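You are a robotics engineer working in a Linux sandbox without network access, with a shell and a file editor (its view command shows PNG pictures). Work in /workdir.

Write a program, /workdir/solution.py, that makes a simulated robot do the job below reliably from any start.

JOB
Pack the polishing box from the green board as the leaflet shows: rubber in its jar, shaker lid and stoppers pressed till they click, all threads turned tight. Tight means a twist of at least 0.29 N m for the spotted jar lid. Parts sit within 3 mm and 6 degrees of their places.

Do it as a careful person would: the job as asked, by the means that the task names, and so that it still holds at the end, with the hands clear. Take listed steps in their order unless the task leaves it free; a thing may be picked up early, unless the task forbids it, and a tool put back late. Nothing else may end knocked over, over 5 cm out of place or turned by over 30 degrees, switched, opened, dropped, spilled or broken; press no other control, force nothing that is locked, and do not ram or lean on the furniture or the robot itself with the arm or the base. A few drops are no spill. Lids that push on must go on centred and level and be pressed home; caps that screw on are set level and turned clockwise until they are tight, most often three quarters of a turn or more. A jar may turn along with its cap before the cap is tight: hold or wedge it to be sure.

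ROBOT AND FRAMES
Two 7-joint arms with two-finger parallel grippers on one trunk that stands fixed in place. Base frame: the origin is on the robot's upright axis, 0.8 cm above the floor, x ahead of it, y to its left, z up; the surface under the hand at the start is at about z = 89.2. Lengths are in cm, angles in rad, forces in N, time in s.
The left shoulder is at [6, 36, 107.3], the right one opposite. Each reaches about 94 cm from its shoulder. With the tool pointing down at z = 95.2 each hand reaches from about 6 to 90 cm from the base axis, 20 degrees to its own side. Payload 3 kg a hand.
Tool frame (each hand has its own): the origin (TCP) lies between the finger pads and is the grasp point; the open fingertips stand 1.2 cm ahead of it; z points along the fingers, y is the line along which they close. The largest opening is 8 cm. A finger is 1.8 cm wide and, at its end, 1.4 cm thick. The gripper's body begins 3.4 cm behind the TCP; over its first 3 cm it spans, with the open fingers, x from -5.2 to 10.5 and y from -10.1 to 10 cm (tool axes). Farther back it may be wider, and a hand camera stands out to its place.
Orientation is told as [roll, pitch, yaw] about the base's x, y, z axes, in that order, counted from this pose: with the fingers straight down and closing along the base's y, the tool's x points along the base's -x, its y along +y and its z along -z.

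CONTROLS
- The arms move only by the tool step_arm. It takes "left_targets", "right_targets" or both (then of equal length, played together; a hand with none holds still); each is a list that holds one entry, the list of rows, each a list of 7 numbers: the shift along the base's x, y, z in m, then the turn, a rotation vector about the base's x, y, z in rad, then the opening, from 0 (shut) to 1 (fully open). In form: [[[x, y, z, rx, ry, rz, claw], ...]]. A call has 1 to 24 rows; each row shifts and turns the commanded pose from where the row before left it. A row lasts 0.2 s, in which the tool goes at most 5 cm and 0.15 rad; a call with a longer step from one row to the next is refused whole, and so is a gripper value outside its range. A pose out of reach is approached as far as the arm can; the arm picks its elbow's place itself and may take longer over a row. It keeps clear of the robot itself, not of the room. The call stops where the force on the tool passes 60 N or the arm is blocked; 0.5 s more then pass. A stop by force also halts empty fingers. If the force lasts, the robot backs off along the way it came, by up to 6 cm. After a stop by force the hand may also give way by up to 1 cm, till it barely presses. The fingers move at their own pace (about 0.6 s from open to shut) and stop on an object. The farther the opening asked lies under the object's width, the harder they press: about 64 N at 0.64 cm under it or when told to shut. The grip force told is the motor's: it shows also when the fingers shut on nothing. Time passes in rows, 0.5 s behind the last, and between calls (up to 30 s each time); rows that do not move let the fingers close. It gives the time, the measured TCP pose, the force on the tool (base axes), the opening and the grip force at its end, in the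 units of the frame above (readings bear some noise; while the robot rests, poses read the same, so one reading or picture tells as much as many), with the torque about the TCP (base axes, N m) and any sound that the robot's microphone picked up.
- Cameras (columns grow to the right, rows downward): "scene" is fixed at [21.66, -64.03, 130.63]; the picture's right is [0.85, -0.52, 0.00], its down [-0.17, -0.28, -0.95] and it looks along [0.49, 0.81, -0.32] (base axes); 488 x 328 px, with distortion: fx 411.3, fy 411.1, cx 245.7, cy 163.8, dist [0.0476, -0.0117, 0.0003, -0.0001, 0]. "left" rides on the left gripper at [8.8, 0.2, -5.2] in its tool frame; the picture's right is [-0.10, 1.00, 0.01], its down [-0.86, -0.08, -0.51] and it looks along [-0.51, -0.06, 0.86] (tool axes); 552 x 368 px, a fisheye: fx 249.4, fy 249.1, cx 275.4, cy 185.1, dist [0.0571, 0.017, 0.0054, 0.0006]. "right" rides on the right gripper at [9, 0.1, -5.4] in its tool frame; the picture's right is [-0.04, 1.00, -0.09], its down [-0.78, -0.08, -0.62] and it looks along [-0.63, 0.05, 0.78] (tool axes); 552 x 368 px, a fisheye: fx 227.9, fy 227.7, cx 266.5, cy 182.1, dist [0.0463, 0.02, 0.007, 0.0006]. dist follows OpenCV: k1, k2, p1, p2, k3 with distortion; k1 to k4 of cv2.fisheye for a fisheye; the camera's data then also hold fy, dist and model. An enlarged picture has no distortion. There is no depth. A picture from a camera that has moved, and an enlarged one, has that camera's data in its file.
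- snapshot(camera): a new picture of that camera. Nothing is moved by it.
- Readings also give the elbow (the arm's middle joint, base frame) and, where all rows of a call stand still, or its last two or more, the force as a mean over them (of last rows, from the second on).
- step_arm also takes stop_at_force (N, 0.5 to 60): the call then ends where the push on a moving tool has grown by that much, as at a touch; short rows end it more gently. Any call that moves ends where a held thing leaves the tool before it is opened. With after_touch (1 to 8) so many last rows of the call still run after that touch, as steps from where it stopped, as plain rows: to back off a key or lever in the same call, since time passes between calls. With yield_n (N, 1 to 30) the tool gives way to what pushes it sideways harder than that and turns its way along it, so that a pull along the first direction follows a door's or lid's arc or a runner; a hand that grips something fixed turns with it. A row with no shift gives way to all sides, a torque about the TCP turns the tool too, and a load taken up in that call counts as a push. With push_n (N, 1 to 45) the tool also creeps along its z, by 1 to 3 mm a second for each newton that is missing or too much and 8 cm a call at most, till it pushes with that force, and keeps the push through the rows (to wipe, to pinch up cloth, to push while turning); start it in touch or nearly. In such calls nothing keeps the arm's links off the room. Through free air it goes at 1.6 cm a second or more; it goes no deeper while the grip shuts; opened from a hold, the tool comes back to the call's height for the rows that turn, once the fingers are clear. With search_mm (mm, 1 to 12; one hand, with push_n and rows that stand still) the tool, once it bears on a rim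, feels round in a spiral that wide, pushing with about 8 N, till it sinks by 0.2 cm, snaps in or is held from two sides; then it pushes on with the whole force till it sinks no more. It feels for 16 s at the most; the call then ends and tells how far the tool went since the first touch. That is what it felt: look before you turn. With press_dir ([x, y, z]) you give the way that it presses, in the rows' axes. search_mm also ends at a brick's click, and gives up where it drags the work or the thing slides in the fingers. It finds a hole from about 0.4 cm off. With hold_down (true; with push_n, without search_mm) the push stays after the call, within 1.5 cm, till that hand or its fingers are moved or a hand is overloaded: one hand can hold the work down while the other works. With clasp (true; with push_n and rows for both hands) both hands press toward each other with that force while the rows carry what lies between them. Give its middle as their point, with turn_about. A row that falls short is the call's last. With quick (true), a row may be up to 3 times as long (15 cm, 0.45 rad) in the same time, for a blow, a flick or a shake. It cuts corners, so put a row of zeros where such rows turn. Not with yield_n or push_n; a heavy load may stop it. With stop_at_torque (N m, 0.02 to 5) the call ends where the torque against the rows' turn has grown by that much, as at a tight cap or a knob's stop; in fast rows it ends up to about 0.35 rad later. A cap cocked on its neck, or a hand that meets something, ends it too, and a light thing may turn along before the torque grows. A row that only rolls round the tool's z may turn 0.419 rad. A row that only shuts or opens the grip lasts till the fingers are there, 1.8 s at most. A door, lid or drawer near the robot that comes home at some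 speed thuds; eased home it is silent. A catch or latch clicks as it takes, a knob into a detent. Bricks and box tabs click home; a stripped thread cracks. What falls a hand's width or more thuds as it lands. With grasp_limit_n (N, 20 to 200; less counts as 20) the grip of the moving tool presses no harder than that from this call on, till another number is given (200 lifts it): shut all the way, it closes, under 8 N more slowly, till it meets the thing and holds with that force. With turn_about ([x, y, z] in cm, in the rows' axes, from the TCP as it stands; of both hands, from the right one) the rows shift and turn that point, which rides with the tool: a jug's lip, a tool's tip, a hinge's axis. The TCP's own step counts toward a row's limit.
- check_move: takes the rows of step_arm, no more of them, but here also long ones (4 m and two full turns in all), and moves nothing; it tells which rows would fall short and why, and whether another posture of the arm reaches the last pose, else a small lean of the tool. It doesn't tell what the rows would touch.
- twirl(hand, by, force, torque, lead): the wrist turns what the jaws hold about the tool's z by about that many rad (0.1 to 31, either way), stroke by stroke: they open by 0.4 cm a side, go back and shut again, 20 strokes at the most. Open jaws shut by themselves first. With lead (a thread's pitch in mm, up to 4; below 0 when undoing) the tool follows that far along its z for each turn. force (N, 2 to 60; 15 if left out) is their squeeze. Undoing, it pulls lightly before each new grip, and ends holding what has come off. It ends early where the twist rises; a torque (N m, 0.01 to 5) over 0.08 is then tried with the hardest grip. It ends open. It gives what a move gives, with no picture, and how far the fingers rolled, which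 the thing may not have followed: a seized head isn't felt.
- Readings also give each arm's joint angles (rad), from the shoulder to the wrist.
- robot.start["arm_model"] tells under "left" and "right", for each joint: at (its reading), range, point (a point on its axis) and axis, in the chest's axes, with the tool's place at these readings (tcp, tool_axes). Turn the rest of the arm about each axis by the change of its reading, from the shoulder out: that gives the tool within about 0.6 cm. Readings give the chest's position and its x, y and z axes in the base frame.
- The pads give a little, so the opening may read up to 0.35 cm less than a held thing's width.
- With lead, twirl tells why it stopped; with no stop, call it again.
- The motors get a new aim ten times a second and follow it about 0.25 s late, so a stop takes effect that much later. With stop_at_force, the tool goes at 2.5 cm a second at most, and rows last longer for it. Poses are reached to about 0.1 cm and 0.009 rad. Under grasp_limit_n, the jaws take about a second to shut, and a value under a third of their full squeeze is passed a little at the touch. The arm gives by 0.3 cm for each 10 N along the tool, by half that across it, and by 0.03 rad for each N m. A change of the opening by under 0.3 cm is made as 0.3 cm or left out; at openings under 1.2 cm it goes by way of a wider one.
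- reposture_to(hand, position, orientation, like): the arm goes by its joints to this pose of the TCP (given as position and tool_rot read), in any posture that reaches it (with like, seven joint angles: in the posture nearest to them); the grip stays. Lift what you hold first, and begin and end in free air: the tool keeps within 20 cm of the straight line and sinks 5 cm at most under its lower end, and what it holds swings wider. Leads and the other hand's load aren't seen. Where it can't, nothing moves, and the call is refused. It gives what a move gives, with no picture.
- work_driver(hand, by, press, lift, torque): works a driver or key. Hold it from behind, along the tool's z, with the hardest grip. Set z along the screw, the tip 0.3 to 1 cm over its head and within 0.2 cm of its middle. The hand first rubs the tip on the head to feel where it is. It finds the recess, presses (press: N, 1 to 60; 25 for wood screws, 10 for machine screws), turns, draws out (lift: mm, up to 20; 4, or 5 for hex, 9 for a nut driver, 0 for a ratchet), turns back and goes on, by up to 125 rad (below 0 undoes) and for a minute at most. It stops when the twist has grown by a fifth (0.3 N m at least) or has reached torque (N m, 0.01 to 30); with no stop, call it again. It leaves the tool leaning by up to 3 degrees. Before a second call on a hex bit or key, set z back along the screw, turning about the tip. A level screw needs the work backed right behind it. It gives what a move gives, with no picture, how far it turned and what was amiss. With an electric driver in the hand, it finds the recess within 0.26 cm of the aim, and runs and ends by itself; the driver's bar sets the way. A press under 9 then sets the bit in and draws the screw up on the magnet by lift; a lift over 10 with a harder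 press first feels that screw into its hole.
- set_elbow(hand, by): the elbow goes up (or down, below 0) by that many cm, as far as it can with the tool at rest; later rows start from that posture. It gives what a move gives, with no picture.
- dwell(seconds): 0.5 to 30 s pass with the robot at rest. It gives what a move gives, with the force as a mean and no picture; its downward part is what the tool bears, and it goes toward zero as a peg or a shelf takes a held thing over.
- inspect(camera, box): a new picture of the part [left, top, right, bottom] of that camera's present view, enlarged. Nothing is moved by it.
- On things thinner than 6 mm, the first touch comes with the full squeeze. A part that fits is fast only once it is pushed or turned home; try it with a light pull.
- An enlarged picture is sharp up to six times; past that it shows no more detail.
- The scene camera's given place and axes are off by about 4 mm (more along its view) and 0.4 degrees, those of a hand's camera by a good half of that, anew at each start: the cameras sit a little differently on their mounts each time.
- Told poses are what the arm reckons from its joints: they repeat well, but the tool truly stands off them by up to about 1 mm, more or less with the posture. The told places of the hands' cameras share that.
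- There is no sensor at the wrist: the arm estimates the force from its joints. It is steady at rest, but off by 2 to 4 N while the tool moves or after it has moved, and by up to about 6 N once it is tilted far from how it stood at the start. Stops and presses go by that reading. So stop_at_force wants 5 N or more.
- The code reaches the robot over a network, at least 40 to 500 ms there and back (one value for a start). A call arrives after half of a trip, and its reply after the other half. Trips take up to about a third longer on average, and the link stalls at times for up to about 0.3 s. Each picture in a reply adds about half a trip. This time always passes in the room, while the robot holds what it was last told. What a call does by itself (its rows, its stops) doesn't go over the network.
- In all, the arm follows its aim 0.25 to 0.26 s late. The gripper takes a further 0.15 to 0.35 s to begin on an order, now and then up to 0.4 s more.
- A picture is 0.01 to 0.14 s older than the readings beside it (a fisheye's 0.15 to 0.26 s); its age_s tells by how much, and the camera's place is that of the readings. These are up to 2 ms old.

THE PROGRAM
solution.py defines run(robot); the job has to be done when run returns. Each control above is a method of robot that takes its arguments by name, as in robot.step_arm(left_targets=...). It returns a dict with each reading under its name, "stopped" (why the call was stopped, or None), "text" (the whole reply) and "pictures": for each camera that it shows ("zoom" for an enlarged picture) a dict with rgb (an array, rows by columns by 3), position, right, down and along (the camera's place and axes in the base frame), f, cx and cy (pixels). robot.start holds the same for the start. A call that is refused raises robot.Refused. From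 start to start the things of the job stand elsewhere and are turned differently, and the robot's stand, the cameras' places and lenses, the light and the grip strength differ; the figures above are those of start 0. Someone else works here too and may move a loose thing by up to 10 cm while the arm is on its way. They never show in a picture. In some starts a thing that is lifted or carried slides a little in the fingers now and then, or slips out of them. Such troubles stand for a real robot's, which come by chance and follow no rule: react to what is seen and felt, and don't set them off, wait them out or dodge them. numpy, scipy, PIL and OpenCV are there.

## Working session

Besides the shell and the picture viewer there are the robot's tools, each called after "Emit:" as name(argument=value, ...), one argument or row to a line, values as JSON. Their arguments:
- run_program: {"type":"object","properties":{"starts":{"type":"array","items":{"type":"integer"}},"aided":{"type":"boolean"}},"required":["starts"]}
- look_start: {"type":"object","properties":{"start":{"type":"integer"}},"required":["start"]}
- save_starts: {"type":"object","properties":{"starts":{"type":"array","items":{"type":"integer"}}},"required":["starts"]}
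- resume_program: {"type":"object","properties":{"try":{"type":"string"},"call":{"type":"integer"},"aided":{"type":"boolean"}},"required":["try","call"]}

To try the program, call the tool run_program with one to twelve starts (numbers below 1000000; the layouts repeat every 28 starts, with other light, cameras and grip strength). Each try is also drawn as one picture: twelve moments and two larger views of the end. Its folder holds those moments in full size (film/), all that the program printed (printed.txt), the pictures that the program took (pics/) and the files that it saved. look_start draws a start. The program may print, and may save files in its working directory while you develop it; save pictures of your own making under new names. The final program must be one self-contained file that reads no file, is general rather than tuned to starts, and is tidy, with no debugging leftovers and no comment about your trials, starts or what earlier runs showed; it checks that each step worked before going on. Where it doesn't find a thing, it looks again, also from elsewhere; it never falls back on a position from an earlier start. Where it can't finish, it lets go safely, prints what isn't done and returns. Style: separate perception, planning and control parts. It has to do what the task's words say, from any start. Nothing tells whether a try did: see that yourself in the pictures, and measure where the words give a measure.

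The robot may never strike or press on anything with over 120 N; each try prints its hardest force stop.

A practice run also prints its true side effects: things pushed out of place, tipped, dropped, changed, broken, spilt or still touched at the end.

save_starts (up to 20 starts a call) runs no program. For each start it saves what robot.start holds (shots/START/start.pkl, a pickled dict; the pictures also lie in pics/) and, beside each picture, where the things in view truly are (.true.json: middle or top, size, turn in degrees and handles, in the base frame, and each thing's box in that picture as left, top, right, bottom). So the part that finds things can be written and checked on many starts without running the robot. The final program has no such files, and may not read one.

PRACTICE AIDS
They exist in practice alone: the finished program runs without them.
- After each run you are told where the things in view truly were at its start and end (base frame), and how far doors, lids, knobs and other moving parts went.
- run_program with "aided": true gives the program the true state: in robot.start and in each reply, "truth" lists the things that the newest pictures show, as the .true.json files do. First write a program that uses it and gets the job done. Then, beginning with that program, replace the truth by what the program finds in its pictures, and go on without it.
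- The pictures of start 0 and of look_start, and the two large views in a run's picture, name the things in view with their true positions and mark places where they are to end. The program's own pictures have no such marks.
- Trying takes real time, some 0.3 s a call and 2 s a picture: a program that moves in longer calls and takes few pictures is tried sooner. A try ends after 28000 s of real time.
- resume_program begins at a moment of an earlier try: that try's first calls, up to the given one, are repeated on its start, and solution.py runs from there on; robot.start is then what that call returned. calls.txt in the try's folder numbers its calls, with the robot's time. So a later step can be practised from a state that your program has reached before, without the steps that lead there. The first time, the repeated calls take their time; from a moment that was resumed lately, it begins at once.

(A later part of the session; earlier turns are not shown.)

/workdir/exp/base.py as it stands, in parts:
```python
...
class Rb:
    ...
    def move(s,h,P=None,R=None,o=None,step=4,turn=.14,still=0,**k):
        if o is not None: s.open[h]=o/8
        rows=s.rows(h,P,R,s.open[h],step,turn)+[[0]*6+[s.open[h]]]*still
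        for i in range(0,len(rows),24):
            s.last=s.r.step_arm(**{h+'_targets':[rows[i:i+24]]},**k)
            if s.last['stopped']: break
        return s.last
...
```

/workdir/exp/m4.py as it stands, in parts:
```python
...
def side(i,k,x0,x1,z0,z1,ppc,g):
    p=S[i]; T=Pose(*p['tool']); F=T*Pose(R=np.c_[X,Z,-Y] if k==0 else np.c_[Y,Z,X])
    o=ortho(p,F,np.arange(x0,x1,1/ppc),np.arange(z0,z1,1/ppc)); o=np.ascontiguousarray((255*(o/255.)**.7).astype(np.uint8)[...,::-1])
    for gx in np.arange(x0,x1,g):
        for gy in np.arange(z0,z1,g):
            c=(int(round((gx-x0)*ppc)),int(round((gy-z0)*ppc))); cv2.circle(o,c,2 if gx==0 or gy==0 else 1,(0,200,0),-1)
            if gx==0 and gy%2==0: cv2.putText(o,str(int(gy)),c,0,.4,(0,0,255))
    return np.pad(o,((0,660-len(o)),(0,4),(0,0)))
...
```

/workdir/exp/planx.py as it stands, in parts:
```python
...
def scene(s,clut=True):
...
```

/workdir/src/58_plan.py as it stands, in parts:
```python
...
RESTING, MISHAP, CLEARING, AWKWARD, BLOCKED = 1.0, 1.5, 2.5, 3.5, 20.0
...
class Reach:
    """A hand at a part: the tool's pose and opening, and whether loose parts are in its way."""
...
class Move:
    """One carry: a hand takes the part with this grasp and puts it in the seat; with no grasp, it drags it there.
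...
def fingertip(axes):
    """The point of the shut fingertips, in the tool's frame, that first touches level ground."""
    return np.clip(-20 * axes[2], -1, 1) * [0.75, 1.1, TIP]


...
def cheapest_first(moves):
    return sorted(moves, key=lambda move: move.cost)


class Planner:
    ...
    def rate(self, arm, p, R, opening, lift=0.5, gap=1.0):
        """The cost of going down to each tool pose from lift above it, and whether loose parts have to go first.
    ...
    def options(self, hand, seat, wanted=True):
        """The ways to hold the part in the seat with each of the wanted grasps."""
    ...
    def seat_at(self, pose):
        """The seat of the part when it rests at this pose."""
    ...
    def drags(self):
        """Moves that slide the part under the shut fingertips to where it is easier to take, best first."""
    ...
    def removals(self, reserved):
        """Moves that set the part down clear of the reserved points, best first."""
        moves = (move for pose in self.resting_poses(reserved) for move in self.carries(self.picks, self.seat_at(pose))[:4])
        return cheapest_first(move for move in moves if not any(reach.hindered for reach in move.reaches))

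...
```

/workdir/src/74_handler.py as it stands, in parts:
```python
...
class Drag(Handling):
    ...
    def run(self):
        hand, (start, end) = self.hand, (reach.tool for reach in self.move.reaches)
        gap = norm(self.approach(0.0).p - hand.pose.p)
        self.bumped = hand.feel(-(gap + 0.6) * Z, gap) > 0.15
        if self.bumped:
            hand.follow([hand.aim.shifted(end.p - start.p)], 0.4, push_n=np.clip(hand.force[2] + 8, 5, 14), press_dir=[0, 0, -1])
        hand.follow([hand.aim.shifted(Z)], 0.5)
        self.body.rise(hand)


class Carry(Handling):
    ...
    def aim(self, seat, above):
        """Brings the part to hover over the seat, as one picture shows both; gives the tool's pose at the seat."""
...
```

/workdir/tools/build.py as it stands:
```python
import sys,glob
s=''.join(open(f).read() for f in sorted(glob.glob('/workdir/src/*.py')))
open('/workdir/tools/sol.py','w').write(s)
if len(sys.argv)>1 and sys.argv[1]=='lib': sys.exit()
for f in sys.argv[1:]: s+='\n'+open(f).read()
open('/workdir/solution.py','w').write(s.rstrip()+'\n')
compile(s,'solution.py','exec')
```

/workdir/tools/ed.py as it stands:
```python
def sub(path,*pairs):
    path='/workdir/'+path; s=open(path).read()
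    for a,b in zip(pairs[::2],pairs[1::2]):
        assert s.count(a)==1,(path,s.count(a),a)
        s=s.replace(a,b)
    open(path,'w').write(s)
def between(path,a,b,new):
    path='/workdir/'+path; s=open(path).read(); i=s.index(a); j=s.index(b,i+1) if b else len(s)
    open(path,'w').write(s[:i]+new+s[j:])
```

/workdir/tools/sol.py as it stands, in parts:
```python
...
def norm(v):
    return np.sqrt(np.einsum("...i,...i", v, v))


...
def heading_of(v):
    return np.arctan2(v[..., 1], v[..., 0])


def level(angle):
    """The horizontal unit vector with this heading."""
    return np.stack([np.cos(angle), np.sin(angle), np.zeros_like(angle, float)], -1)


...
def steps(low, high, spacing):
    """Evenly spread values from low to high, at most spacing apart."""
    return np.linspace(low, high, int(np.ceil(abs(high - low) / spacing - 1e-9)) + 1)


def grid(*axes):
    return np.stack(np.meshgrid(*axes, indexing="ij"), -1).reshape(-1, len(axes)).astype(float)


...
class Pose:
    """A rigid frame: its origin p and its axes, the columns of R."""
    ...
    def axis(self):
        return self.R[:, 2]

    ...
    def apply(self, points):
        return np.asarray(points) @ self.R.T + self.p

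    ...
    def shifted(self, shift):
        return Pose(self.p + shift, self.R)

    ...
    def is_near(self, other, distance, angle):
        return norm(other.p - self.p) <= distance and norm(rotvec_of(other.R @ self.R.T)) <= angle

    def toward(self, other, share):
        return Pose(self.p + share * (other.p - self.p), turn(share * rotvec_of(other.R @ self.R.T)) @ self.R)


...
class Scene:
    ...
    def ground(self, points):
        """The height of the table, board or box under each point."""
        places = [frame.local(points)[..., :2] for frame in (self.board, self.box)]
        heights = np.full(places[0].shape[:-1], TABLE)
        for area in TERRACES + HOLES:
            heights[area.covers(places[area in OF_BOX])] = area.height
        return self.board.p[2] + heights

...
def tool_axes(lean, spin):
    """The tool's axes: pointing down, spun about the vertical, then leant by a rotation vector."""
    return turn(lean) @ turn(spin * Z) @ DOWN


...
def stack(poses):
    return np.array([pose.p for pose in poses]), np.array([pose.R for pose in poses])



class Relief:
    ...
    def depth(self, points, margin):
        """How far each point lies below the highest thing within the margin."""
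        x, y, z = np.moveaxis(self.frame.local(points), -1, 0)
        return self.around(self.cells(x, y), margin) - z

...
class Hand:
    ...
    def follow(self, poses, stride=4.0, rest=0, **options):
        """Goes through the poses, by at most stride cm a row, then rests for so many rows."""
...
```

```bash
cd /workdir && cat src/70_hand.py src/72_lookout.py src/76_finish.py; cat exp/why3.py exp/planx.py
```

```text
# ======================================================================================
# Control
# ======================================================================================

class Setback(Exception):
    """A step did not go as planned; the caller looks again and retries."""


SAG = 1.2


class Hand:
    """Drives one arm and its camera."""

    def __init__(self, robot, readings, name):
        self.robot, self.readings, self.name = robot, readings, name
        self.model = ArmModel(robot.start["arm_model"][name], np.array(readings["chest position"]))
        self.lens = View(robot.start["pictures"][name])
        self.mount = self.pose.inverse() * self.lens.told
        self.lens_offset = Pose()
        self.aim, self.opening = self.pose, min(self.width, WIDEST)
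        self.home = Pose(self.model.shoulder + [32, 16 * self.model.side, 15], DOWN)
        self.clicked = False

    def reading(self, key):
        return np.array(self.readings[f"{self.name}_{key}"], float)

    @property
    def pose(self):
        return Pose(self.reading("position"), Rotation.from_euler("xyz", self.reading("tool_rot")).as_matrix() @ DOWN)

    @property
    def force(self):
        return self.reading("ft_force")

    @property
    def twist(self):
        return self.reading("moment")[2]

    @property
    def width(self):
        return float(self.reading("grip_width"))

    @property
    def sag(self):
        return self.model.sag(self.pose, self.reading("elbow"))

    @property
    def is_parked(self):
        return self.pose.is_near(self.home, 2, 0.2)

    @property
    def cloud(self):
        return np.vstack([BODY_CLOUD, cloud_of(finger_boxes(self.width) + finger_boxes(self.opening), 1.0)])

    def order(self, control, **arguments):
        """Calls one of the robot's controls and takes over the readings."""
        try:
            reply = getattr(self.robot, control)(**arguments)
        except self.robot.Refused as refusal:
            raise Setback(f"the robot refused an order ({refusal})") from refusal
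        self.readings.update(reply)
        return reply

    def raise_elbow(self):
        """Brings the elbow, which wanders as the arm moves, back up to where the plans take it to be."""
        if self.sag > SAG:
            self.order("set_elbow", hand=self.name, by=float(self.sag))

    def reposture(self):
        """Brings the joints back to about their first posture; the tool swings about on the way."""
        self.order("reposture_to", hand=self.name, position=self.reading("position").tolist(),
                   orientation=self.reading("tool_rot").tolist(), like=list(self.robot.start[f"{self.name}_joint angles"]))
        self.aim = self.pose

    def rows(self, poses):
        """The rows that lead from the commanded pose through these poses."""
        return [[*((b.p - a.p) / 100).tolist(), *rotvec_of(b.R @ a.R.T).tolist(), float(self.opening / WIDEST)]
                for a, b in zip([self.aim] + poses, poses)]

    def reaches(self, *legs):
        """Whether the arm can go along these runs of poses from where it is."""
        legs = [leg for leg in legs if leg]
        poses = [pose for leg in legs for pose in leg[::-int(np.ceil(len(leg) / (24 // len(legs))))][::-1]]
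        try:
            reply = self.robot.check_move(**{f"{self.name}_targets": [self.rows(poses)]})
        except self.robot.Refused:
            return False
        return "every row is in reach" in reply["text"]

    def send(self, poses, **options):
        """Plays up to 24 poses, one a row; tells whether they ran through."""
        reply = self.order("step_arm", **{f"{self.name}_targets": [self.rows(poses)]}, **options)
        self.clicked |= bool(re.search(r"heard:.*(click|snap)", reply["text"]))
        self.aim = self.pose if reply["stopped"] or "push_n" in options else poses[-1]
        unloaded = norm(self.force) < 8
        if unloaded and not self.aim.is_near(self.pose, 0.35, 0.03):
            self.aim = self.pose
        return not reply["stopped"] and ("out of reach" not in reply["text"] or poses[-1].is_near(self.pose, 0.6, 0.06))

    def follow(self, poses, stride=4.0, rest=0, **options):
        """Goes through the poses, by at most stride cm a row, then rests for so many rows."""
        fine = []
        for a, b in zip([self.aim] + poses, poses):
            count = max(norm(b.p - a.p) / stride, norm(rotvec_of(b.R @ a.R.T)) / 0.148, 1)
            fine += [a.toward(b, t) for t in steps(0, 1, 1 / count)[1:]]
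        fine += fine[-1:] * rest
        return all(self.send(fine[i:i + 24], **options) for i in range(0, len(fine), 24))

    def go(self, poses, stride=4.0, rest=0):
        """Goes through free air."""
        if not self.follow(poses, stride, rest):
            raise Setback(f"the {self.name} arm stopped on its way")
        self.raise_elbow()

    def settle(self, target, within=0.05):
        """Trims the commanded pose till the measured one lies on the target; its height matters less."""
        for gain in (1.0, 0.8, 0.6, 0.6):
            if self.pose.is_near(target, 0.2, 0.013) and norm((target.p - self.pose.p)[:2]) < within:
                return
            trimmed = self.aim.turned(target.R @ self.pose.R.T).shifted(target.p - self.pose.p)
            self.go([self.aim.toward(trimmed, gain)], 0.5, 1)

    def feel(self, shift, *contacts):
        """Goes by this shift unless it touches something, slowly where that is likely; tells how much is left."""
        way, length, start, marks = unit(shift), norm(shift), self.pose, [0.0]
        while marks[-1] < length:
            marks.append(min(marks[-1] + (0.12 if any(-0.7 < marks[-1] - at < 0.35 for at in contacts) else 0.4), length))
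        self.follow([self.aim.shifted(mark * way) for mark in marks[1:]], stop_at_force=TOUCH)
        return length - (self.pose.p - start.p) @ way

    def push(self, force, rows=4, **options):
        """Pushes straight down."""
        return self.send([self.aim] * rows, push_n=force, press_dir=[0, 0, -1], **options)

    def open(self, opening):
        self.opening = min(opening, WIDEST)
        self.send([self.aim] * 2)

    def grip(self, force):
        self.opening = 0.0
        self.send([self.aim] * 3, grasp_limit_n=force)

    def picture(self, target, radius):
        """An enlarged picture of the ball round the target."""
        camera = self.pose * self.mount
        centre, distance = self.lens.project(target, camera), norm(target - camera.p)
        half = max(self.lens.focal[0] * np.arctan(radius / distance), 46)
        centre = centre.clip(half / 2, self.lens.size - half / 2)
        low, high = np.maximum(centre - half, 0), np.minimum(centre + half, self.lens.size)
        reply = self.robot.inspect(camera=self.name, box=[int(v) for v in (*low, *high)])
        view = View(reply["pictures"]["zoom"], self.name, None, self.width, distance)
        view.tool, view.pose = view.told * self.mount.inverse(), view.told * self.lens_offset
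        return view

    def wide_picture(self):
        return View(self.robot.snapshot(camera=self.name)["pictures"][self.name], self.name, self.pose, self.width)


class Body:
    """Both arms: one works while the other waits aside."""

    def __init__(self, robot, scene):
        self.scene, readings = scene, dict(robot.start)
        self.hands = {name: Hand(robot, readings, name) for name in HANDS}
        self.arms = {name: hand.model for name, hand in self.hands.items()}

    @property
    def working(self):
        return min(self.hands.values(), key=lambda hand: hand.is_parked)

    def heard_click(self):
        """Whether something has clicked since this was last asked."""
        heard = any(hand.clicked for hand in self.hands.values())
        for hand in self.hands.values():
            hand.clicked = False
        return heard

    def airspace(self):
        """The relief that an empty hand keeps above: higher than any part, wherever that may be."""
        return Relief(self.scene, floor=CRUISE)

    def way(self, hand, end):
        return route(hand.model, self.airspace(), hand.aim, end, hand.cloud)

    def rise(self, hand):
        hand.follow(self.way(hand, hand.aim)[0], 2.0)

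    def park(self, hand):
        if not hand.is_parked:
            hand.go(sum(self.way(hand, hand.home), []))

    def choose(self, name):
        """Gives this hand the table to itself."""
        for other in set(HANDS) - {name}:
            self.park(self.hands[other])
        hand = self.hands[name]
        if hand.sag > 2 * SAG:
            self.park(hand)
            with suppress(Setback):
                hand.reposture()
        return hand

    def nearest(self, point):
        return min(HANDS, key=lambda name: norm(point - self.arms[name].shoulder))

    def look(self, hand, target, radius, distance, sight, like=None):
        """Goes to where the hand sees the target about along sight, and takes a picture."""
        hand.opening, insist = 0.0, 0.25 if like is None else 2.0
        like = hand.aim.R if like is None else like
        for pose in viewpoints(hand.model, hand.mount, self.airspace(), target, distance, sight, like, insist)[:30:2]:
            legs = self.way(hand, pose)
            if hand.reaches(*legs):
                hand.go(sum(legs, []), rest=2)
                return hand.picture(target, radius)
        raise Setback(f"the {hand.name} hand finds no place to look from")


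class Lookout:
    """Carries the cameras about and keeps the scene up to date."""

    OUTSKIRTS = [(-26, 2), (26, -2), (0, -16), (36, -20), (-36, -16), (38, 18), (-34, 20), (0, 4)]

    def __init__(self, body, scene):
        self.body, self.scene = body, scene

    def survey(self, pictures):
        """Finds the box, how the cameras sit, the leaflet, the parts and what else stands about."""
        scene, areas = self.scene, []
        first = self.spot_box([View(picture) for picture in pictures.values()])
        self.feel_deck(first)
        for name in sorted(HANDS, key=lambda name: name != first.name):
            hand = self.body.choose(name)
            views = [self.view_box(hand, *angle) for angle in ((1.1, 33), (-0.2, 26), (-1.5, 30), (-2.8, 34))]
            hand.lens_offset, box = calibrate(views, scene.box)
            scene.place_box(box)
            areas.append(self.view_area(scene.box.apply([-26 * hand.model.side, 2 * hand.model.side, 0]), name))
        views = sum(areas, [])
        scene.leaflet = find_leaflet(views, scene.leaflet) or scene.leaflet
        doubtful = []
        for part in scene.parts:
            score, pose = Finder(scene, part, views).search()
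            part.pose = pose if score > FAINT else None
            doubtful += [part] * bool(score < SURE)
        for part in doubtful:
            self.locate(part)
        scene.clutter = np.vstack([find_clutter(scene, views) for views in areas])

    def spot_box(self, wide):
        """Finds the box roughly, from other places too if need be; gives the hand that saw it."""
        for name, across in ((None, 0), ("right", -10), ("left", 10), ("right", -40), ("left", 40)):
            if name:
                hand = self.body.choose(name)
                hand.go(sum(self.body.way(hand, Pose([50, across, 130], DOWN)), []), rest=2)
                wide.append(hand.wide_picture())
            guess = find_baize(wide, BOARD_HEIGHT)
            if guess:
                self.scene.place_box(guess)
                hand = self.body.choose(self.body.nearest(guess.p))
                box = find_box(self.view_box(hand, -0.2, 33), guess)
                if box:
                    self.scene.place_box(box)
                    return hand
        raise Setback("the box was not found")

    def feel_deck(self, hand):
        """Finds the box's height by touching its deck."""
        box = self.scene.box
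        spot = box.apply([-2 * hand.model.side, 0, DECK + TIP + 2])
        hand.go(sum(self.body.way(hand, Pose(spot, tool_axes(0 * Z, heading_of(spot - hand.model.shoulder)))), []), rest=1)
        if hand.feel(-4 * Z, 1.2, 2, 2.8) < 0.3:
            raise Setback("the deck of the box was not felt")
        self.scene.place_box(Pose([*box.p[:2], hand.pose.p[2] - TIP - DECK], box.R))

    def view_box(self, hand, spin, distance):
        middle = self.scene.box.apply(DECK * Z)
        heading = heading_of(middle - hand.model.shoulder)
        axes = tool_axes(-0.15 * level(heading + np.pi / 2), heading + hand.model.side * spin)
        return self.body.look(hand, middle, 14, distance, axes @ GAZE, axes)

    def follow_box(self):
        """Finds box and board anew after they may have been pushed."""
        scene, hand = self.scene, self.body.working
        for spin in (-0.2, 1.1, -1.5):
            box = track_frame(scene, scene.box, box_edges(scene, 0.15), self.view_box(hand, spin, 33))
            board = track_frame(scene, scene.board, board_edges(0.15), hand.picture(scene.board.p, 34))
            if box and board:
                return scene.shift(board, box)
        raise Setback("the box was lost from sight")

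    def view_area(self, middle, name=None, radius=23, distance=42):
        """Three views of an area from different directions."""
        hand = self.body.choose(name or self.body.nearest(middle))
        sights = np.array([[0, 0, -1], [0.42, 0.25, -1], [-0.2, 0.5, -1]]) * [hand.model.side, 1, 1]
        return [self.body.look(hand, middle, radius, distance, self.scene.board.R @ sight) for sight in sights]

    def examine(self, part, place):
        """Looks for the part closely at this place; tells whether it is there."""
        score, pose = Finder(self.scene, part, self.view_area(place, None, 13, 30)).search()
        part.pose = None
        if score > LIKELY:
            self.scene.place_part(part, pose)
        return score > LIKELY

    def locate(self, part):
        """Finds the part anew: where it was last, round there, then all over the table."""
        last = [] if part.pose is None else [np.r_[part.pose.p[:2], self.scene.ground(part.pose.p[None]) + 1]]
        if any(self.examine(part, place) for place in last):
            return
        for middle in last + [self.scene.board.apply([*place, 0]) for place in self.OUTSKIRTS]:
            score, pose = Finder(self.scene, part, self.view_area(middle)).search()
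            if score > FAINT and self.examine(part, pose.p):
                return
        raise Setback(f"the {part.kind.name} was not found")

    def confirm(self, part, depth):
        """Checks by eye that a part that was felt to go into its seat, by depth, is there; else finds where it is."""
        hand = self.body.working
        if Finder(self.scene, part, [hand.picture(part.pose.p, 8)], True).shows_down(depth):
            return
        views = self.view_area(part.pose.p, hand.name, 13, 30)
        if not Finder(self.scene, part, views, True).shows_down(depth):
            score, pose = Finder(self.scene, part, views).search()
            part.pose = pose if score > LIKELY else part.pose


TIGHT, PRESS, RUN_DOWN = 0.29, 45.0, 4.9


class Closer:
    """Presses or screws home a part that has been set on its host."""

    def __init__(self, body, scene, part):
        self.body, self.scene, self.part = body, scene, part

    def approach(self, plans, opening):
        """Hovers over the first of the plans, each a hand and its poses, that the arm can carry out."""
        for name, poses in sorted(plans, key=lambda plan: self.body.hands[plan[0]].is_parked):
            hand = self.body.choose(name)
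            hand.opening = opening
            legs = self.body.way(hand, poses[0].shifted(1.6 * Z))
            if hand.reaches(*legs, poses):
                hand.go(sum(legs, []), rest=1)
                hand.settle(poses[0].shifted(1.6 * Z), 0.08)
                return hand, poses
        raise Setback(f"no hand gets at the {self.part.kind.name}")

    def press(self):
        """Presses with the shut fingers till the part has clicked."""
        hand, _ = self.approach(presses(self.scene, self.body.arms, self.part), 0.0)
        if hand.feel(-2.4 * Z, 1.1, 1.6) < 0.2:
            raise Setback(f"the {self.part.kind.name} is not on its place")
        clicked = False
        for force in (25, PRESS, PRESS, *[None] * 6):
            if clicked or norm(hand.force) > 52:
                break
            if force:
                hand.push(force)
            else:
                hand.send([hand.aim.shifted(-0.12 * Z)] * 2)
            clicked = self.body.heard_click()
        hand.follow([hand.aim.shifted(3 * Z)], 0.7)
        if not clicked:
            raise Setback(f"the {self.part.kind.name} did not click")

    def screw(self):
        """Runs the lid down its thread, then tightens it till the twist is high enough."""
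        turned = 0.0
        while turned < RUN_DOWN:
            hand, room = self.take_lid()
            while turned < RUN_DOWN and room >= 2 * STROKE:
                self.twist(hand, 2 * STROKE, 20)
                turned, room = turned + 2 * STROKE, room - 2 * STROKE
            self.leave_lid(hand)
        for wedge in (27, 29, 30, 30):
            if np.mean([self.tighten(side * wedge * self.scene.box.R[:, 0]) for side in (1, -1)]) > TIGHT:
                return
        raise Setback(f"the {self.part.kind.name} did not get tight")

    def tighten(self, wedge):
        """Turns on while this sideways force wedges the jar in its pocket; gives the twist felt."""
        hand, room = self.take_lid()
        hand.push(PRESS)
        self.lean(hand, wedge, PRESS)
        before = hand.twist
        twists = [self.twist(hand, min(STROKE, room / 3), PRESS) for _ in range(3)]
        after = self.leave_lid(hand)
        return np.mean(twists) - (before + after) / 2

    def take_lid(self):
        """Grips the lid with all force; gives the hand and how far it can turn."""
        width = 2 * self.part.kind.shape.radius
        hand, poses = self.approach(strokes(self.scene, self.body.arms, self.part, width + 1.8), width + 1.8)
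        stopped = hand.feel(poses[0].p - hand.pose.p, 1.6) > 0.3
        if not stopped:
            hand.grip(200)
        if stopped or abs(hand.width - width) > 0.4:
            hand.open(width + 1.8)
            raise Setback(f"the {self.part.kind.name} is not on its place")
        return hand, STROKE * (len(poses) - 1)

    @staticmethod
    def twist(hand, angle, force):
        """Turns clockwise while pushing down; gives the twist at the end."""
        hand.send([hand.aim.turned(turn(-share * angle * Z)) for share in (0, 0.25, 0.5, 0.75, 1)], push_n=force, press_dir=[0, 0, -1])
        return hand.twist

    @staticmethod
    def lean(hand, sideways, force):
        """Bears on the held lid with about this sideways force while pushing down."""
        for _ in range(7):
            lacking = (sideways + hand.force) * [1, 1, 0]
            if norm(lacking) > 3:
                hand.send([hand.aim.shifted(min(0.035 * norm(lacking), 0.5) * unit(lacking))] * 2, push_n=force, press_dir=[0, 0, -1])

    def leave_lid(self, hand):
        """Eases off and lets go; gives the twist that the hand reads without a load."""
        self.lean(hand, 0 * Z, 30)
        hand.push(TOUCH)
        hand.open(hand.width + 1.8)
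        idle = hand.twist
        hand.follow([hand.aim.shifted(2 * Z)], 0.7)
        return idle
import sys; sys.path.insert(0,'exp')
from planx import *
np.set_printoptions(precision=2,suppress=True,linewidth=200)
for s,i in ((15,8),):
    sc=scene(s)
    for step in sum(STEPS[:4],[]):
        p=[p for p in sc.parts if p.kind is step.kind][0]; p.pose=sc.box*step.place; p.packed=True
    part=sc.parts[i]; self=Planner(sc,ARMS,part); pose,shape=part.pose,part.kind.shape
    skin = pose.apply(shape.skin[::7]); arm=ARMS['left']; p,R=self.touches('left'); c,_=self.rate(arm,p,R,np.zeros(len(R)))
    def info(S,o): return [np.round(x,2) for x in (arm.postures(*S).spare,self.relief.finger_sinkage(*S,o,.125)[0],self.relief.sinkage(*S,BODY_CLOUD,0,.5)[:,0],self.relief.depth(arm.cloud(*S),1).max())]
    print((c<20).sum())
    for k in c.argsort()[:3]: print(c[k].round(2),ln(Pose(p[k],R[k])),info((p[k:k+1],R[k:k+1]),0))
    for heading, length in grid(np.arange(24) * np.pi / 12, (2,4, 6)):
        way = steps(0, length, 0.5)[:, None] * level(heading); swept = skin + way[1:, None]
        if self.relief.depth(swept, 0).max() > 0.2 or np.ptp(sc.ground(swept)) > 0.05: continue
        o=self.options('left', self.seat_at(pose.shifted(way[-1]))); T=o.best(o.cost.min(1).argmin()).tool
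        if o.cost.min()<21.2: print('  ',sc.board.R.T@way[-1],o.cost.min().round(2),norm(pose.p+way[-1]-arm.shoulder).round(1),ln(T),info(stack([T]),4.3),np.max([self.rate(arm,p+w,R,np.zeros(len(R)))[0] for w in way[::2]],0).min().round(2))
    r=self.cleared
    def worst(pts,m): d=r.depth(pts,m); return d.max().round(2),sc.board.local(pts[d.argmax()]).round(1)
    for sh in ([0,0,0],[1.9,-.5,0],[3.9,-1,0],[5.8,-1.45,0],[-.5,-1.9,0],[-1.45,-5.8,0]):
        w=sc.board.R@sh; cc=self.rate(arm,p+w,R,np.zeros(len(R)))[0]; print(sh,(cc<20).sum())
        for k in c.argsort()[:2]:
            T=Pose(p[k]+w,R[k]); print('    ',cc[k].round(2),'body',*worst(T.apply(BODY_CLOUD),.5),T.local(sc.board.apply(worst(T.apply(BODY_CLOUD),.5)[1])).round(1),'link',*worst(arm.cloud(*stack([T]))[0],1.0))
import sys,time,os; sys.path.insert(0,'tools')
from data import *
cv2.setNumThreads(1)
st=pickle.load(open('shots/0/start.pkl','rb')); ARMS={h:ArmModel(st['arm_model'][h],np.array(st['chest position'])) for h in HANDS}
def scene(s,clut=True):
    cal,box=pickle.load(open(RUNS[s]+'/cal.pkl','rb')); sc=Scene(); sc.board=sc.box=box; sc.leaflet=box*Pose([0,23.7,12.05])
    for p,d in zip(sc.parts,pickle.load(open(RUNS[s]+'/det.pkl','rb'))): p.pose=Pose(*d) if d else None
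    if sc.parts[3].pose and sc.parts[3].pose.axis[2]<0: sc.parts[3].pose.R=sc.parts[3].pose.R@DOWN
    if clut: sc.clutter,sc.leaflet=pickle.load(open(RUNS[s]+'/clut.pkl','rb'))
    for p in sc.others(): sc.place_part(p,p.pose)
    if os.environ.get('INV'):
        for p in sc.others():
            if 'lid' in p.kind.name: p.pose.R=p.pose.R@DOWN
    return sc
ln=lambda P:int(np.degrees(angle_between(P.axis,-Z))+.5)*(1 if P.R[2,0]>=0 else -1)
def one(s):
    sc=scene(s); out=f'{s}:'; t0=time.time()
    for step in itertools.chain(*STEPS):
        p=[p for p in sc.parts if p.kind is step.kind and not p.packed][0]; seat=Seat(sc.box*step.place,step.depth,step.short); o=''; hard=False
        for k in range(6):
            if p.pose is None: break
            m=next(Planner(sc,ARMS,p).plan(seat),None)
            if m is None: o+=' NONE'; hard=True; break
            o+=f' {m.part.kind.name[:4]+">" if m.part is not p else ""}{"" if m.grasp else "DRAG"+str(np.round(sc.board.R.T@(m.seat.pose.p-m.part.pose.p),1)[:2])}{m.reaches[0].hand[0]}{ln(m.reaches[0].tool)},{ln(m.reaches[1].tool)}:{m.cost:.1f}'; m.part.pose=Finder(sc,m.part,[]).laid_flat(m.seat.pose); hard|=m.cost>4.5+seat.short or k>0
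            if m.seat is seat: break
        if hard or ALL: out+=' |'+step.kind.name.replace(' bottle','').replace('spotted ','').replace('shellac ','').replace('cork ','')+o
        p.pose=seat.pose; p.packed=True
    return out+f' {time.time()-t0:.0f}s'
ALL=len(sys.argv)>1
if __name__=='__main__':
    t0=time.time(); print({p.kind.name:len(p.kind.grasps) for p in Scene().parts},time.time()-t0)
    from multiprocessing import Pool
    with Pool(2) as P:
        for o in P.imap(one,[int(a) for a in sys.argv[1:]] or sorted(RUNS)): print(o,flush=True)
```

```bash
cd /workdir && cp -r src bak/src5 && cat > /tmp/e1.py <<'EOF'
from ed import *
between('src/58_plan.py','    def drags(self):','    def removals(self, reserved):','''    def drags(self):
        """Moves that slide the part under the shut fingertips to where it is easier to take, best first."""
        hand = min(self.arms, key=lambda name: norm(self.part.pose.p - self.arms[name].shoulder))
        starts, moves = self.touches(hand, self.part.pose)[:8], []
        for pick, seat in sorted(self.slides(), key=lambda slide: slide[0])[:6]:
            ends = self.touches(hand, seat.pose)
            for start in starts:
                for end in sorted(ends, key=lambda end: -np.sum(end.R * start.R))[:4]:
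                    p, R = stack([start.toward(end, share) for share in steps(0, 1, 0.1)])
                    costs, hindered = self.rate(self.arms[hand], p, R, np.zeros(len(R)))
                    if start.is_near(end, np.inf, 0.5):
                        reaches = [Reach(hand, tool, 0.0, hindered.any()) for tool in (start, end)]
                        moves.append(Move(self.part, None, seat, reaches, costs.max() + pick))
        return cheapest_first(move for move in moves if move.cost < BLOCKED)

    def slides(self):
        """The seats that the part can slide to and where it is easier to take, each with the cost of that."""
        pose, present = self.part.pose, min(BLOCKED, *(pick.cost.min() for pick in self.picks))
        skin = pose.apply(self.part.kind.shape.skin[::7])
        for heading, length in grid(np.arange(24) * np.pi / 12, (2, 4, 6)):
            way = steps(0, length, 0.5)[1:, None] * level(heading)
            swept, seat = skin + way[:, None], self.seat_at(pose.shifted(way[-1]))
            if self.relief.depth(swept, 0).max() < 0.2 and np.ptp(self.scene.ground(swept)) < 0.05:
                pick = min(self.options(hand, seat).cost.min() for hand in self.arms) + 0.05 * length
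                if pick < present - 0.3:
                    yield pick, seat

    def touches(self, hand, pose):
        """Tool poses for bearing on the top of the part at this pose, best first; on a wide top, on the near side."""
        arm, shape = self.arms[hand], self.part.kind.shape
        outward = heading_of(pose.p - arm.shoulder)
        top = np.r_[pose.p[:2], pose.apply(shape.skin)[:, 2].max()]
        if isinstance(shape, Lathe) and pose.axis[2] > 0.9:
            top -= max(shape.radius - 0.7 * shape.height, 0) * level(outward)
        R = np.array([tool_axes(lean * level(outward - np.pi / 2 + aside), spin) for lean, aside, spin in
                      grid(steps(0, 0.9, 0.05), steps(-0.9, 0.9, 0.1), np.arange(60) * np.pi / 30)])
        p = top - [axes @ fingertip(axes) for axes in R]
        costs = self.rate(arm, p, R, np.zeros(len(R)))[0]
        return [Pose(p[i], R[i]) for i in costs.argsort()[:400] if costs[i] < BLOCKED]

''')
EOF
cat ed.py; PYTHONPATH=. python3 /tmp/e1.py && grep -n "def removals" src/58_plan.py && ./py tools/build.py exp/log.py && time ./py exp/planx.py 15 1 16 26
```

```text
cat: ed.py: No such file or directory
Traceback (most recent call last):
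  File "/tmp/e1.py", line 1, in <module>
    from ed import *
ModuleNotFoundError: No module named 'ed'
```

```bash
cd /workdir && cat tools/ed.py; ./py /tmp/e1.py && grep -n "def removals" src/58_plan.py && ./py tools/build.py exp/log.py && time ./py exp/planx.py 15 1 16 26
```

```text
def sub(path,*pairs):
    path='/workdir/'+path; s=open(path).read()
    for a,b in zip(pairs[::2],pairs[1::2]):
        assert s.count(a)==1,(path,s.count(a),a)
        s=s.replace(a,b)
    open(path,'w').write(s)
def between(path,a,b,new):
    path='/workdir/'+path; s=open(path).read(); i=s.index(a); j=s.index(b,i+1) if b else len(s)
    open(path,'w').write(s[:i]+new+s[j:])
269:    def removals(self, reserved):
{'spirit bottle': 164, 'oil bottle': 169, 'polish bottle': 154, 'spotted jar lid': 576, 'cork block': 450, 'shellac stick': 572, 'shaker': 75, 'jar': 66, 'shaker lid': 508, 'brush': 316, 'rubber': 69, 'stopper': 472} 1.4280543327331543
15: |jar l22,23:1.3 |rubber l7,8:4.3 |jar lid l0,0:1.5 |shaker l0,0:1.4 |shaker lid brus>l-45,45:2.8 DRAG[ 5.8 -1.5]l40,34:6.5 l32,30:4.6 |stick spir>r0,0:0.8 poli>r7,8:0.9 r45,-45:4.5 |block r-22,68:4.5 l0,0:0.7 |polish l-8,-8:0.9 |spirit l-8,-8:0.9 |oil l-7,-8:0.9 |stopper l-7,-8:1.5 |stopper l7,8:1.5 |stopper l7,8:1.6 |brush l-23,68:3.1 48s
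1: |jar l0,0:0.9 |rubber l0,0:4.0 |jar lid l5,23:1.3 |shaker l-7,-8:1.6 |shaker lid l-23,-23:2.8 |stick DRAG[-1.2  1.6]r0,0:1.8 l0,0:7.5 r45,-45:4.7 |block r-22,68:4.9 |polish l-8,-8:0.9 |spirit r7,8:0.8 |oil r7,8:0.8 |stopper l0,0:1.2 |stopper r45,-23:6.7 r30,-60:3.3 |stopper r45,-23:6.5 l-23,68:3.3 |brush l8,8:0.7 50s
16: |jar r0,0:0.9 |rubber l7,8:4.1 |jar lid DRAG[ 4.  -0.1]r40,37:3.5 r38,37:3.2 |shaker l7,8:1.5 |shaker lid l0,0:2.2 |stick r0,0:7.0 l45,-45:3.8 |block r8,8:0.9 |polish r7,8:0.8 |spirit r7,8:0.8 |oil r7,8:0.8 |stopper r0,0:1.5 |stopper l45,-23:7.0 r45,-45:3.1 |stopper r15,15:1.5 |brush r-8,-8:0.7 27s
26: |jar l7,8:0.9 |rubber l-8,-8:4.9 |jar lid l0,0:1.5 |shaker l15,15:1.3 |shaker lid l0,0:2.2 |stick r7,8:7.5 r45,-45:3.6 |block r8,8:0.9 |polish l8,8:0.8 |spirit l-8,-8:0.9 |oil l0,0:0.8 |stopper l0,0:1.5 |stopper l-8,-8:1.6 |stopper l15,-45:2.3 |brush l8,8:0.7 13s
real	1m18.076s
user	2m18.226s
sys	0m2.166s
```

```bash
cd /workdir && cat > /tmp/e1.py <<'EOF'
from ed import *
sub('src/74_handler.py','hand.follow([hand.aim.shifted(end.p - start.p)], 0.4,','hand.follow([end.shifted(hand.aim.p - start.p)], 0.4,')
EOF
./py /tmp/e1.py && ./py tools/build.py exp/log.py && cat exp/log.py tools/sm.py
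```

```text
# ---- dev harness ----
import pickle,time,traceback,builtins,base64,zlib
cv2.setNumThreads(1)
TN={'stone polish bottle':'polish bottle','stone spirit bottle':'spirit bottle','stone oil bottle':'oil bottle','small rubber jar':'jar','small polishing rubber':'rubber','pumice shaker':'shaker','short polish brush':'brush','small cork block':'cork block','cork stopper':'stopper'}
class G: log=None; n=0; t=0; truth={}; packer=None; ev=None; depth=0; texts=set(); fresh=[]
def L(*a): print(' '*G.depth+' '.join(str(x) for x in a),file=G.log)
def r2(v,d=2): return [round(float(x),d)+0 for x in v]
def note_truth(T):
    out=[]; G.fresh=T
    for t in T:
        name=TN.get(t['name'],t['name']); c=np.array(t['centre'])
        if name=='stopper':
            old=[k for k in G.truth if k.startswith('stopper')]
            near=[k for k in old if norm(np.array(G.truth[k]['centre'])-c)<1.2]
            gone=[k for k in old if all(norm(np.array(G.truth[k]['centre'])-u['centre'])>=1.2 for u in T if u['name']==t['name'])]
            name=near[0] if near else f'stopper{len(old)}' if len(old)<3 else min(gone or old,key=lambda k:(-G.truth[k].get('moved',0) if G.truth[k].get('moved',0)>G.n-8 else 0,norm(np.array(G.truth[k]['centre'])-c)))
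        o=G.truth.get(name); t=dict(t); G.truth[name]=t
        t['ref']=o['ref'] if o else (c,t.get('tilt',0)); t['moved']=o['moved'] if o else 0
        if norm(t['ref'][0]-c)>.15 or abs(t['ref'][1]-t.get('tilt',0))>2:
            t['ref']=(c,t.get('tilt',0)); t['moved']=G.n; out.append(f"{name}@{t['centre']} y{t.get('yaw')} t{t.get('tilt',0)}")
    return out
def sw(r,h,least=22):
    a=G.packer.body.arms[h]; T=Pose(r[h+'_position'],Rotation.from_euler('xyz',r[h+'_tool_rot']).as_matrix()@DOWN); w=a.postures(*stack([T])).wrist[0]-a.shoulder
    el=np.array(r[h+'_elbow'])-a.shoulder; u=unit(w); el-=u*(el@u); up=unit(Z-u*u[2]); s=np.degrees(np.arctan2(el@np.cross(up,u),el@up))
    return [f"SW{s:.0f} ez{r[h+'_elbow'][2]:.0f} q{r2(r[h+'_joint angles'],1)}"]*int(abs(s)>=least)
class Proxy:
    def __init__(s,r): s.r=r; s.start=r.start; s.Refused=r.Refused
    def __getattr__(s,k):
        def f(**a):
            try: r=getattr(s.r,k)(**a)
            except s.r.Refused as e: G.n+=1; L(G.n,k,'REFUSED',e); raise
            G.n+=1; G.t=r.get('t',G.t); mv=note_truth(r.get('truth') or [])
            if k=='step_arm':
                h='left' if 'left_targets' in a else 'right'; o={x:v for x,v in a.items() if 'targets' not in x and x!='press_dir'}
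                extra=[l for l in r['text'].split('\n') if not re.match(r'(t:|left_|right_|chest|left joints|right joints|hardest press|stops so far)',l)]
                L(f"{G.n} {G.t:.0f}s {h[0]}{len(a[h+'_targets'][0])}",r[h+'_position'],r2(r[h+'_tool_rot']),'F',r2(r[h+'_ft_force'],0),'Mz',r[h+'_moment'][2],'w',r[h+'_grip_width'],o or '','|'.join(extra)[:230],*mv,*sw(r,h))
            elif k in ('set_elbow','reposture_to'): L(G.n,k,r[a['hand']+'_position'],*sw(r,a['hand'],0),*mv,r['stopped'] or '')
            elif k=='check_move':
                if 'every row is in reach' not in r['text']: L(G.n,'check',r['text'][:200].replace('\n','|'))
            else: L(G.n,k,*mv)
            return r
        return f
pp=lambda P:None if P is None else (P.p,P.R)
def state():
    k=G.packer; s=k.scene
    return dict(n=G.n,box=pp(s.box),board=pp(s.board),leaflet=pp(s.leaflet),parts=[(pp(p.pose),p.packed) for p in s.parts],done=[sum(STEPS,[]).index(x) for x in k.done],
      hands={n:(pp(h.aim),h.opening,pp(h.lens_offset)) for n,h in k.body.hands.items()},truth=dict(G.truth))
def event(kind,**a): pickle.dump(dict(kind=kind,**state(),**a),G.ev); G.ev.flush()
def err(part,pose=None):
    pose=pose or part.pose
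    if pose is None: return f'{part.kind.name}: none'
    T=[t for n,t in G.truth.items() if n.rstrip('012')==part.kind.name]; s=f'{part.kind.name}: {r2(pose.p)} tilt {np.degrees(angle_between(pose.axis,Z)):.0f}'
    if T: t=min(T,key=lambda t:norm(pose.p-t['centre'])); s+=f" err {r2(pose.p-t['centre'])} true tilt {t.get('tilt',0)}"
    return s
def hook(cls,name,before=None,after=None):
    f=getattr(cls,name) if cls else globals()[name]
    def g(*a,**k):
        if before: L('>',name,before(*a,**k))
        G.depth+=1; G.stack.append(name)
        try: r=f(*a,**k)
        except Setback as e: L('!',name,e); raise
        finally: G.depth-=1; G.stack.pop()
        if after: L('<',name,after(r,*a,**k))
        return r
    setattr(cls,name,g) if cls else globals().__setitem__(name,g)
MAXSET=7; G.setbacks=0; G.stack=[]; G.carry=None
lean=lambda P:int(np.degrees(angle_between(P.axis,-Z))+.5)*(1 if P.R[2,0]>=0 else -1)
def _adv(k,p):
    if G.setbacks>=MAXSET: raise Setback('dev limit')
    event('advance',clutter=k.scene.clutter.astype(np.float32),readings={x:v for x,v in k.body.hands['left'].readings.items() if x!='pictures'}); return f'=========== {[s.name for s in p]} call {G.n} t {G.t:.0f} cpu {time.process_time():.0f}'
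def _run(c):
    G.carry=c; m=c.move; return f'{err(c.part)} {c.hand.name} leans {[lean(r.tool) for r in m.reaches]} w {m.grasp.width if m.grasp else "DRAG"} at {m.grasp and r2(m.grasp.tool.p)} cost {m.cost:.1f} to {r2(m.seat.pose.p)} {"SEAT" if m.seat.step else "rest"}'
def _pic(v,h,*a):
    c=G.carry; event('view',hand=h.name,tool=pp(v.tool),opening=v.opening,scale=v.scale,stack=list(G.stack),part=c and c.scene.parts.index(c.part),held=c and pp(c.held),step=c and c.move.seat.step and sum(STEPS,[]).index(c.move.seat.step))
_p=Hand.picture
def _picture(h,*a): v=_p(h,*a); _pic(v,h); return v
Hand.picture=_picture
hook(Packer,'advance',_adv)
hook(Carry,'run',_run,lambda r,c:err(c.part))
hook(Drag,'run',_run,lambda r,c:err(c.part))
hook(Carry,'take',None,lambda r,c:err(c.part))
hook(Carry,'regard',None,lambda v,c,*a:err(c.part,c.hand.pose*c.held)+f' match {Finder(c.scene,c.part,[v],True).match(v.tool*c.held):.2f}')
hook(Carry,'lower',lambda c,s,p:r2(p.p),lambda r,c,s,p:f'{r} left {c.hand.pose.p[2]-p.p[2]:.2f}')
hook(Carry,'set_aside',lambda c:'')
hook(None,'sighted_place',None,lambda r,sc,s,v:r2(r.p-s.pose.p))
hook(Lookout,'locate',lambda l,p:err(p),lambda r,l,p:err(p))
hook(Lookout,'follow_box',None,lambda r,l:f"{r2(l.scene.box.p)} true {G.truth.get('fitted polishing box',{}).get('centre')} board {r2(l.scene.board.apply(.2*Y))} true {G.truth.get('baize work board',{}).get('centre')}")
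hook(Closer,'tighten',None,lambda r,c,w:f"{r:.2f} rel {(G.truth['spotted jar lid']['yaw']-G.truth['jar']['yaw'])%360}" if G.truth else round(r,2))
hook(Lookout,'confirm',None,lambda r,l,p,*a:err(p))
hook(Finder,'shows_down',None,lambda r,f,s:f'{r} '+str(r2([f.match(f.fit(f.part.pose.shifted(z*Z),(.1,.1,.1,.02,.02,.02))) for z in (0,s)])))
hook(Lookout,'survey',None,lambda r,l,*a:'\n'.join([f"box {r2(l.scene.box.p)} {np.degrees(heading_of(l.scene.box.R[:,0])):.1f} true {[(t['centre'],t['yaw']) for n,t in G.truth.items() if 'box' in n]} clutter {len(l.scene.clutter)}"]+[err(p) for p in l.scene.parts]))
for n in ('press','screw'): hook(Closer,n,lambda c:err(c.part),lambda r,c:f'{r} '+err(c.part))
def print(*a,**k):
    a=[str(x) for x in a]
    if 'file' in k or re.match('Stopped|Not done|The box|.*Error',a[0],re.S): builtins.print(*[x[:60] if 'Not done' in x else x for x in a],**k)
    if 'file' not in k: L('PRINT',*a); G.setbacks+='Looking again' in a[0]
_i=Packer.__init__
def _init(k,robot):
    _i(k,robot); G.packer=k
    if RESUME:
        S=RESUME; P=lambda x:x and Pose(*x); s=k.scene; s.board=P(S.get('board',S['box'])); s.box,s.leaflet,s.clutter=P(S['box']),P(S['leaflet']),S['clutter'].astype(float); G.n=S['n']; G.truth=S['truth']
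        for p,(a,b) in zip(s.parts,S['parts']): p.pose,p.packed=P(a),b
        k.done=[sum(STEPS,[])[i] for i in S['done']]
        for n,h in k.body.hands.items(): a,h.opening,o=S['hands'][n]; h.aim,h.lens_offset=P(a),P(o); h.readings.update(S['readings'])
        k.lookout.survey=lambda *a:None
        if S.get('count'):
            adv=k.advance; left=[S['count']]
            def limited(p):
                if not left[0]: raise Setback('enough')
                left[0]-=1; return adv(p)
            k.advance=limited
Packer.__init__=_init
RESUME=None
_main=run
def run(robot):
    G.log=open('log.txt','w',buffering=1); G.ev=open('events.pkl','wb'); p=Proxy(robot)
    if RESUME: p.start=RESUME['start']
    else: note_truth(robot.start.get('truth') or [])
    pickle.dump(dict(p.start),open('start.pkl','wb'))
    try: _main(p)
    except Exception: L(traceback.format_exc()); print(traceback.format_exc()[-600:])
    L('END',G.n,G.t,'cpu',time.process_time()); event('end')
"""sm.py RUNS: one line a carry"""
import sys,re,glob
for p in sys.argv[1:]:
  for d in sorted(glob.glob(f'/workdir/runs/{p}*')):
    print('==',d[14:]); rows=[]; n=0
    for l in open(d+'/log.txt'):
        if m:=re.search(r'> advance.* call (\d+)',l): n=m[1]
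        elif m:=re.search(r'> run (.*?):.* (left|right) leans (\[.*?\]) w (\S+) .*cost (\S+) .* (SEAT|rest)',l): rows.append([f"{n} {m[1].split()[-1] if 'bottle' not in m[1] else m[1].split()[0]} {m[2][0]}{m[3].replace(' ','')}{'' if m[6]=='SEAT' else ' rest'}",''])
        elif not rows:
            if m:=re.search(r'> locate (.*?):',l): print(' doubt',m[1],end=';')
        elif m:=re.search(r'< lower (\w+) left (\S+)',l): rows[-1][1]+=f' F{m[2]}' if m[1]=='False' else ''
        elif 'shows_down False' in l: rows[-1][1]+='?'
        elif 'search_mm' in l: rows[-1][1]+='s'
        elif 'left the tool' in l: rows[-1][1]+=' SLIP'
        elif m:=re.search(r'PRINT (.*)',l): rows[-1][1]+=' !'+re.sub('the |Looking again: |Planning anew: ','',m[1])[:60]
        elif 'Traceback' in l: rows[-1][1]+=' CRASH'
        elif m:=re.search(r'heard: (?!snap)(\w+)',l): rows[-1][1]+=' '+m[1]
    print(' | '.join(a+b if b or 'rest' in a else '.' for a,b in rows), '|', l.strip()[:30])
```

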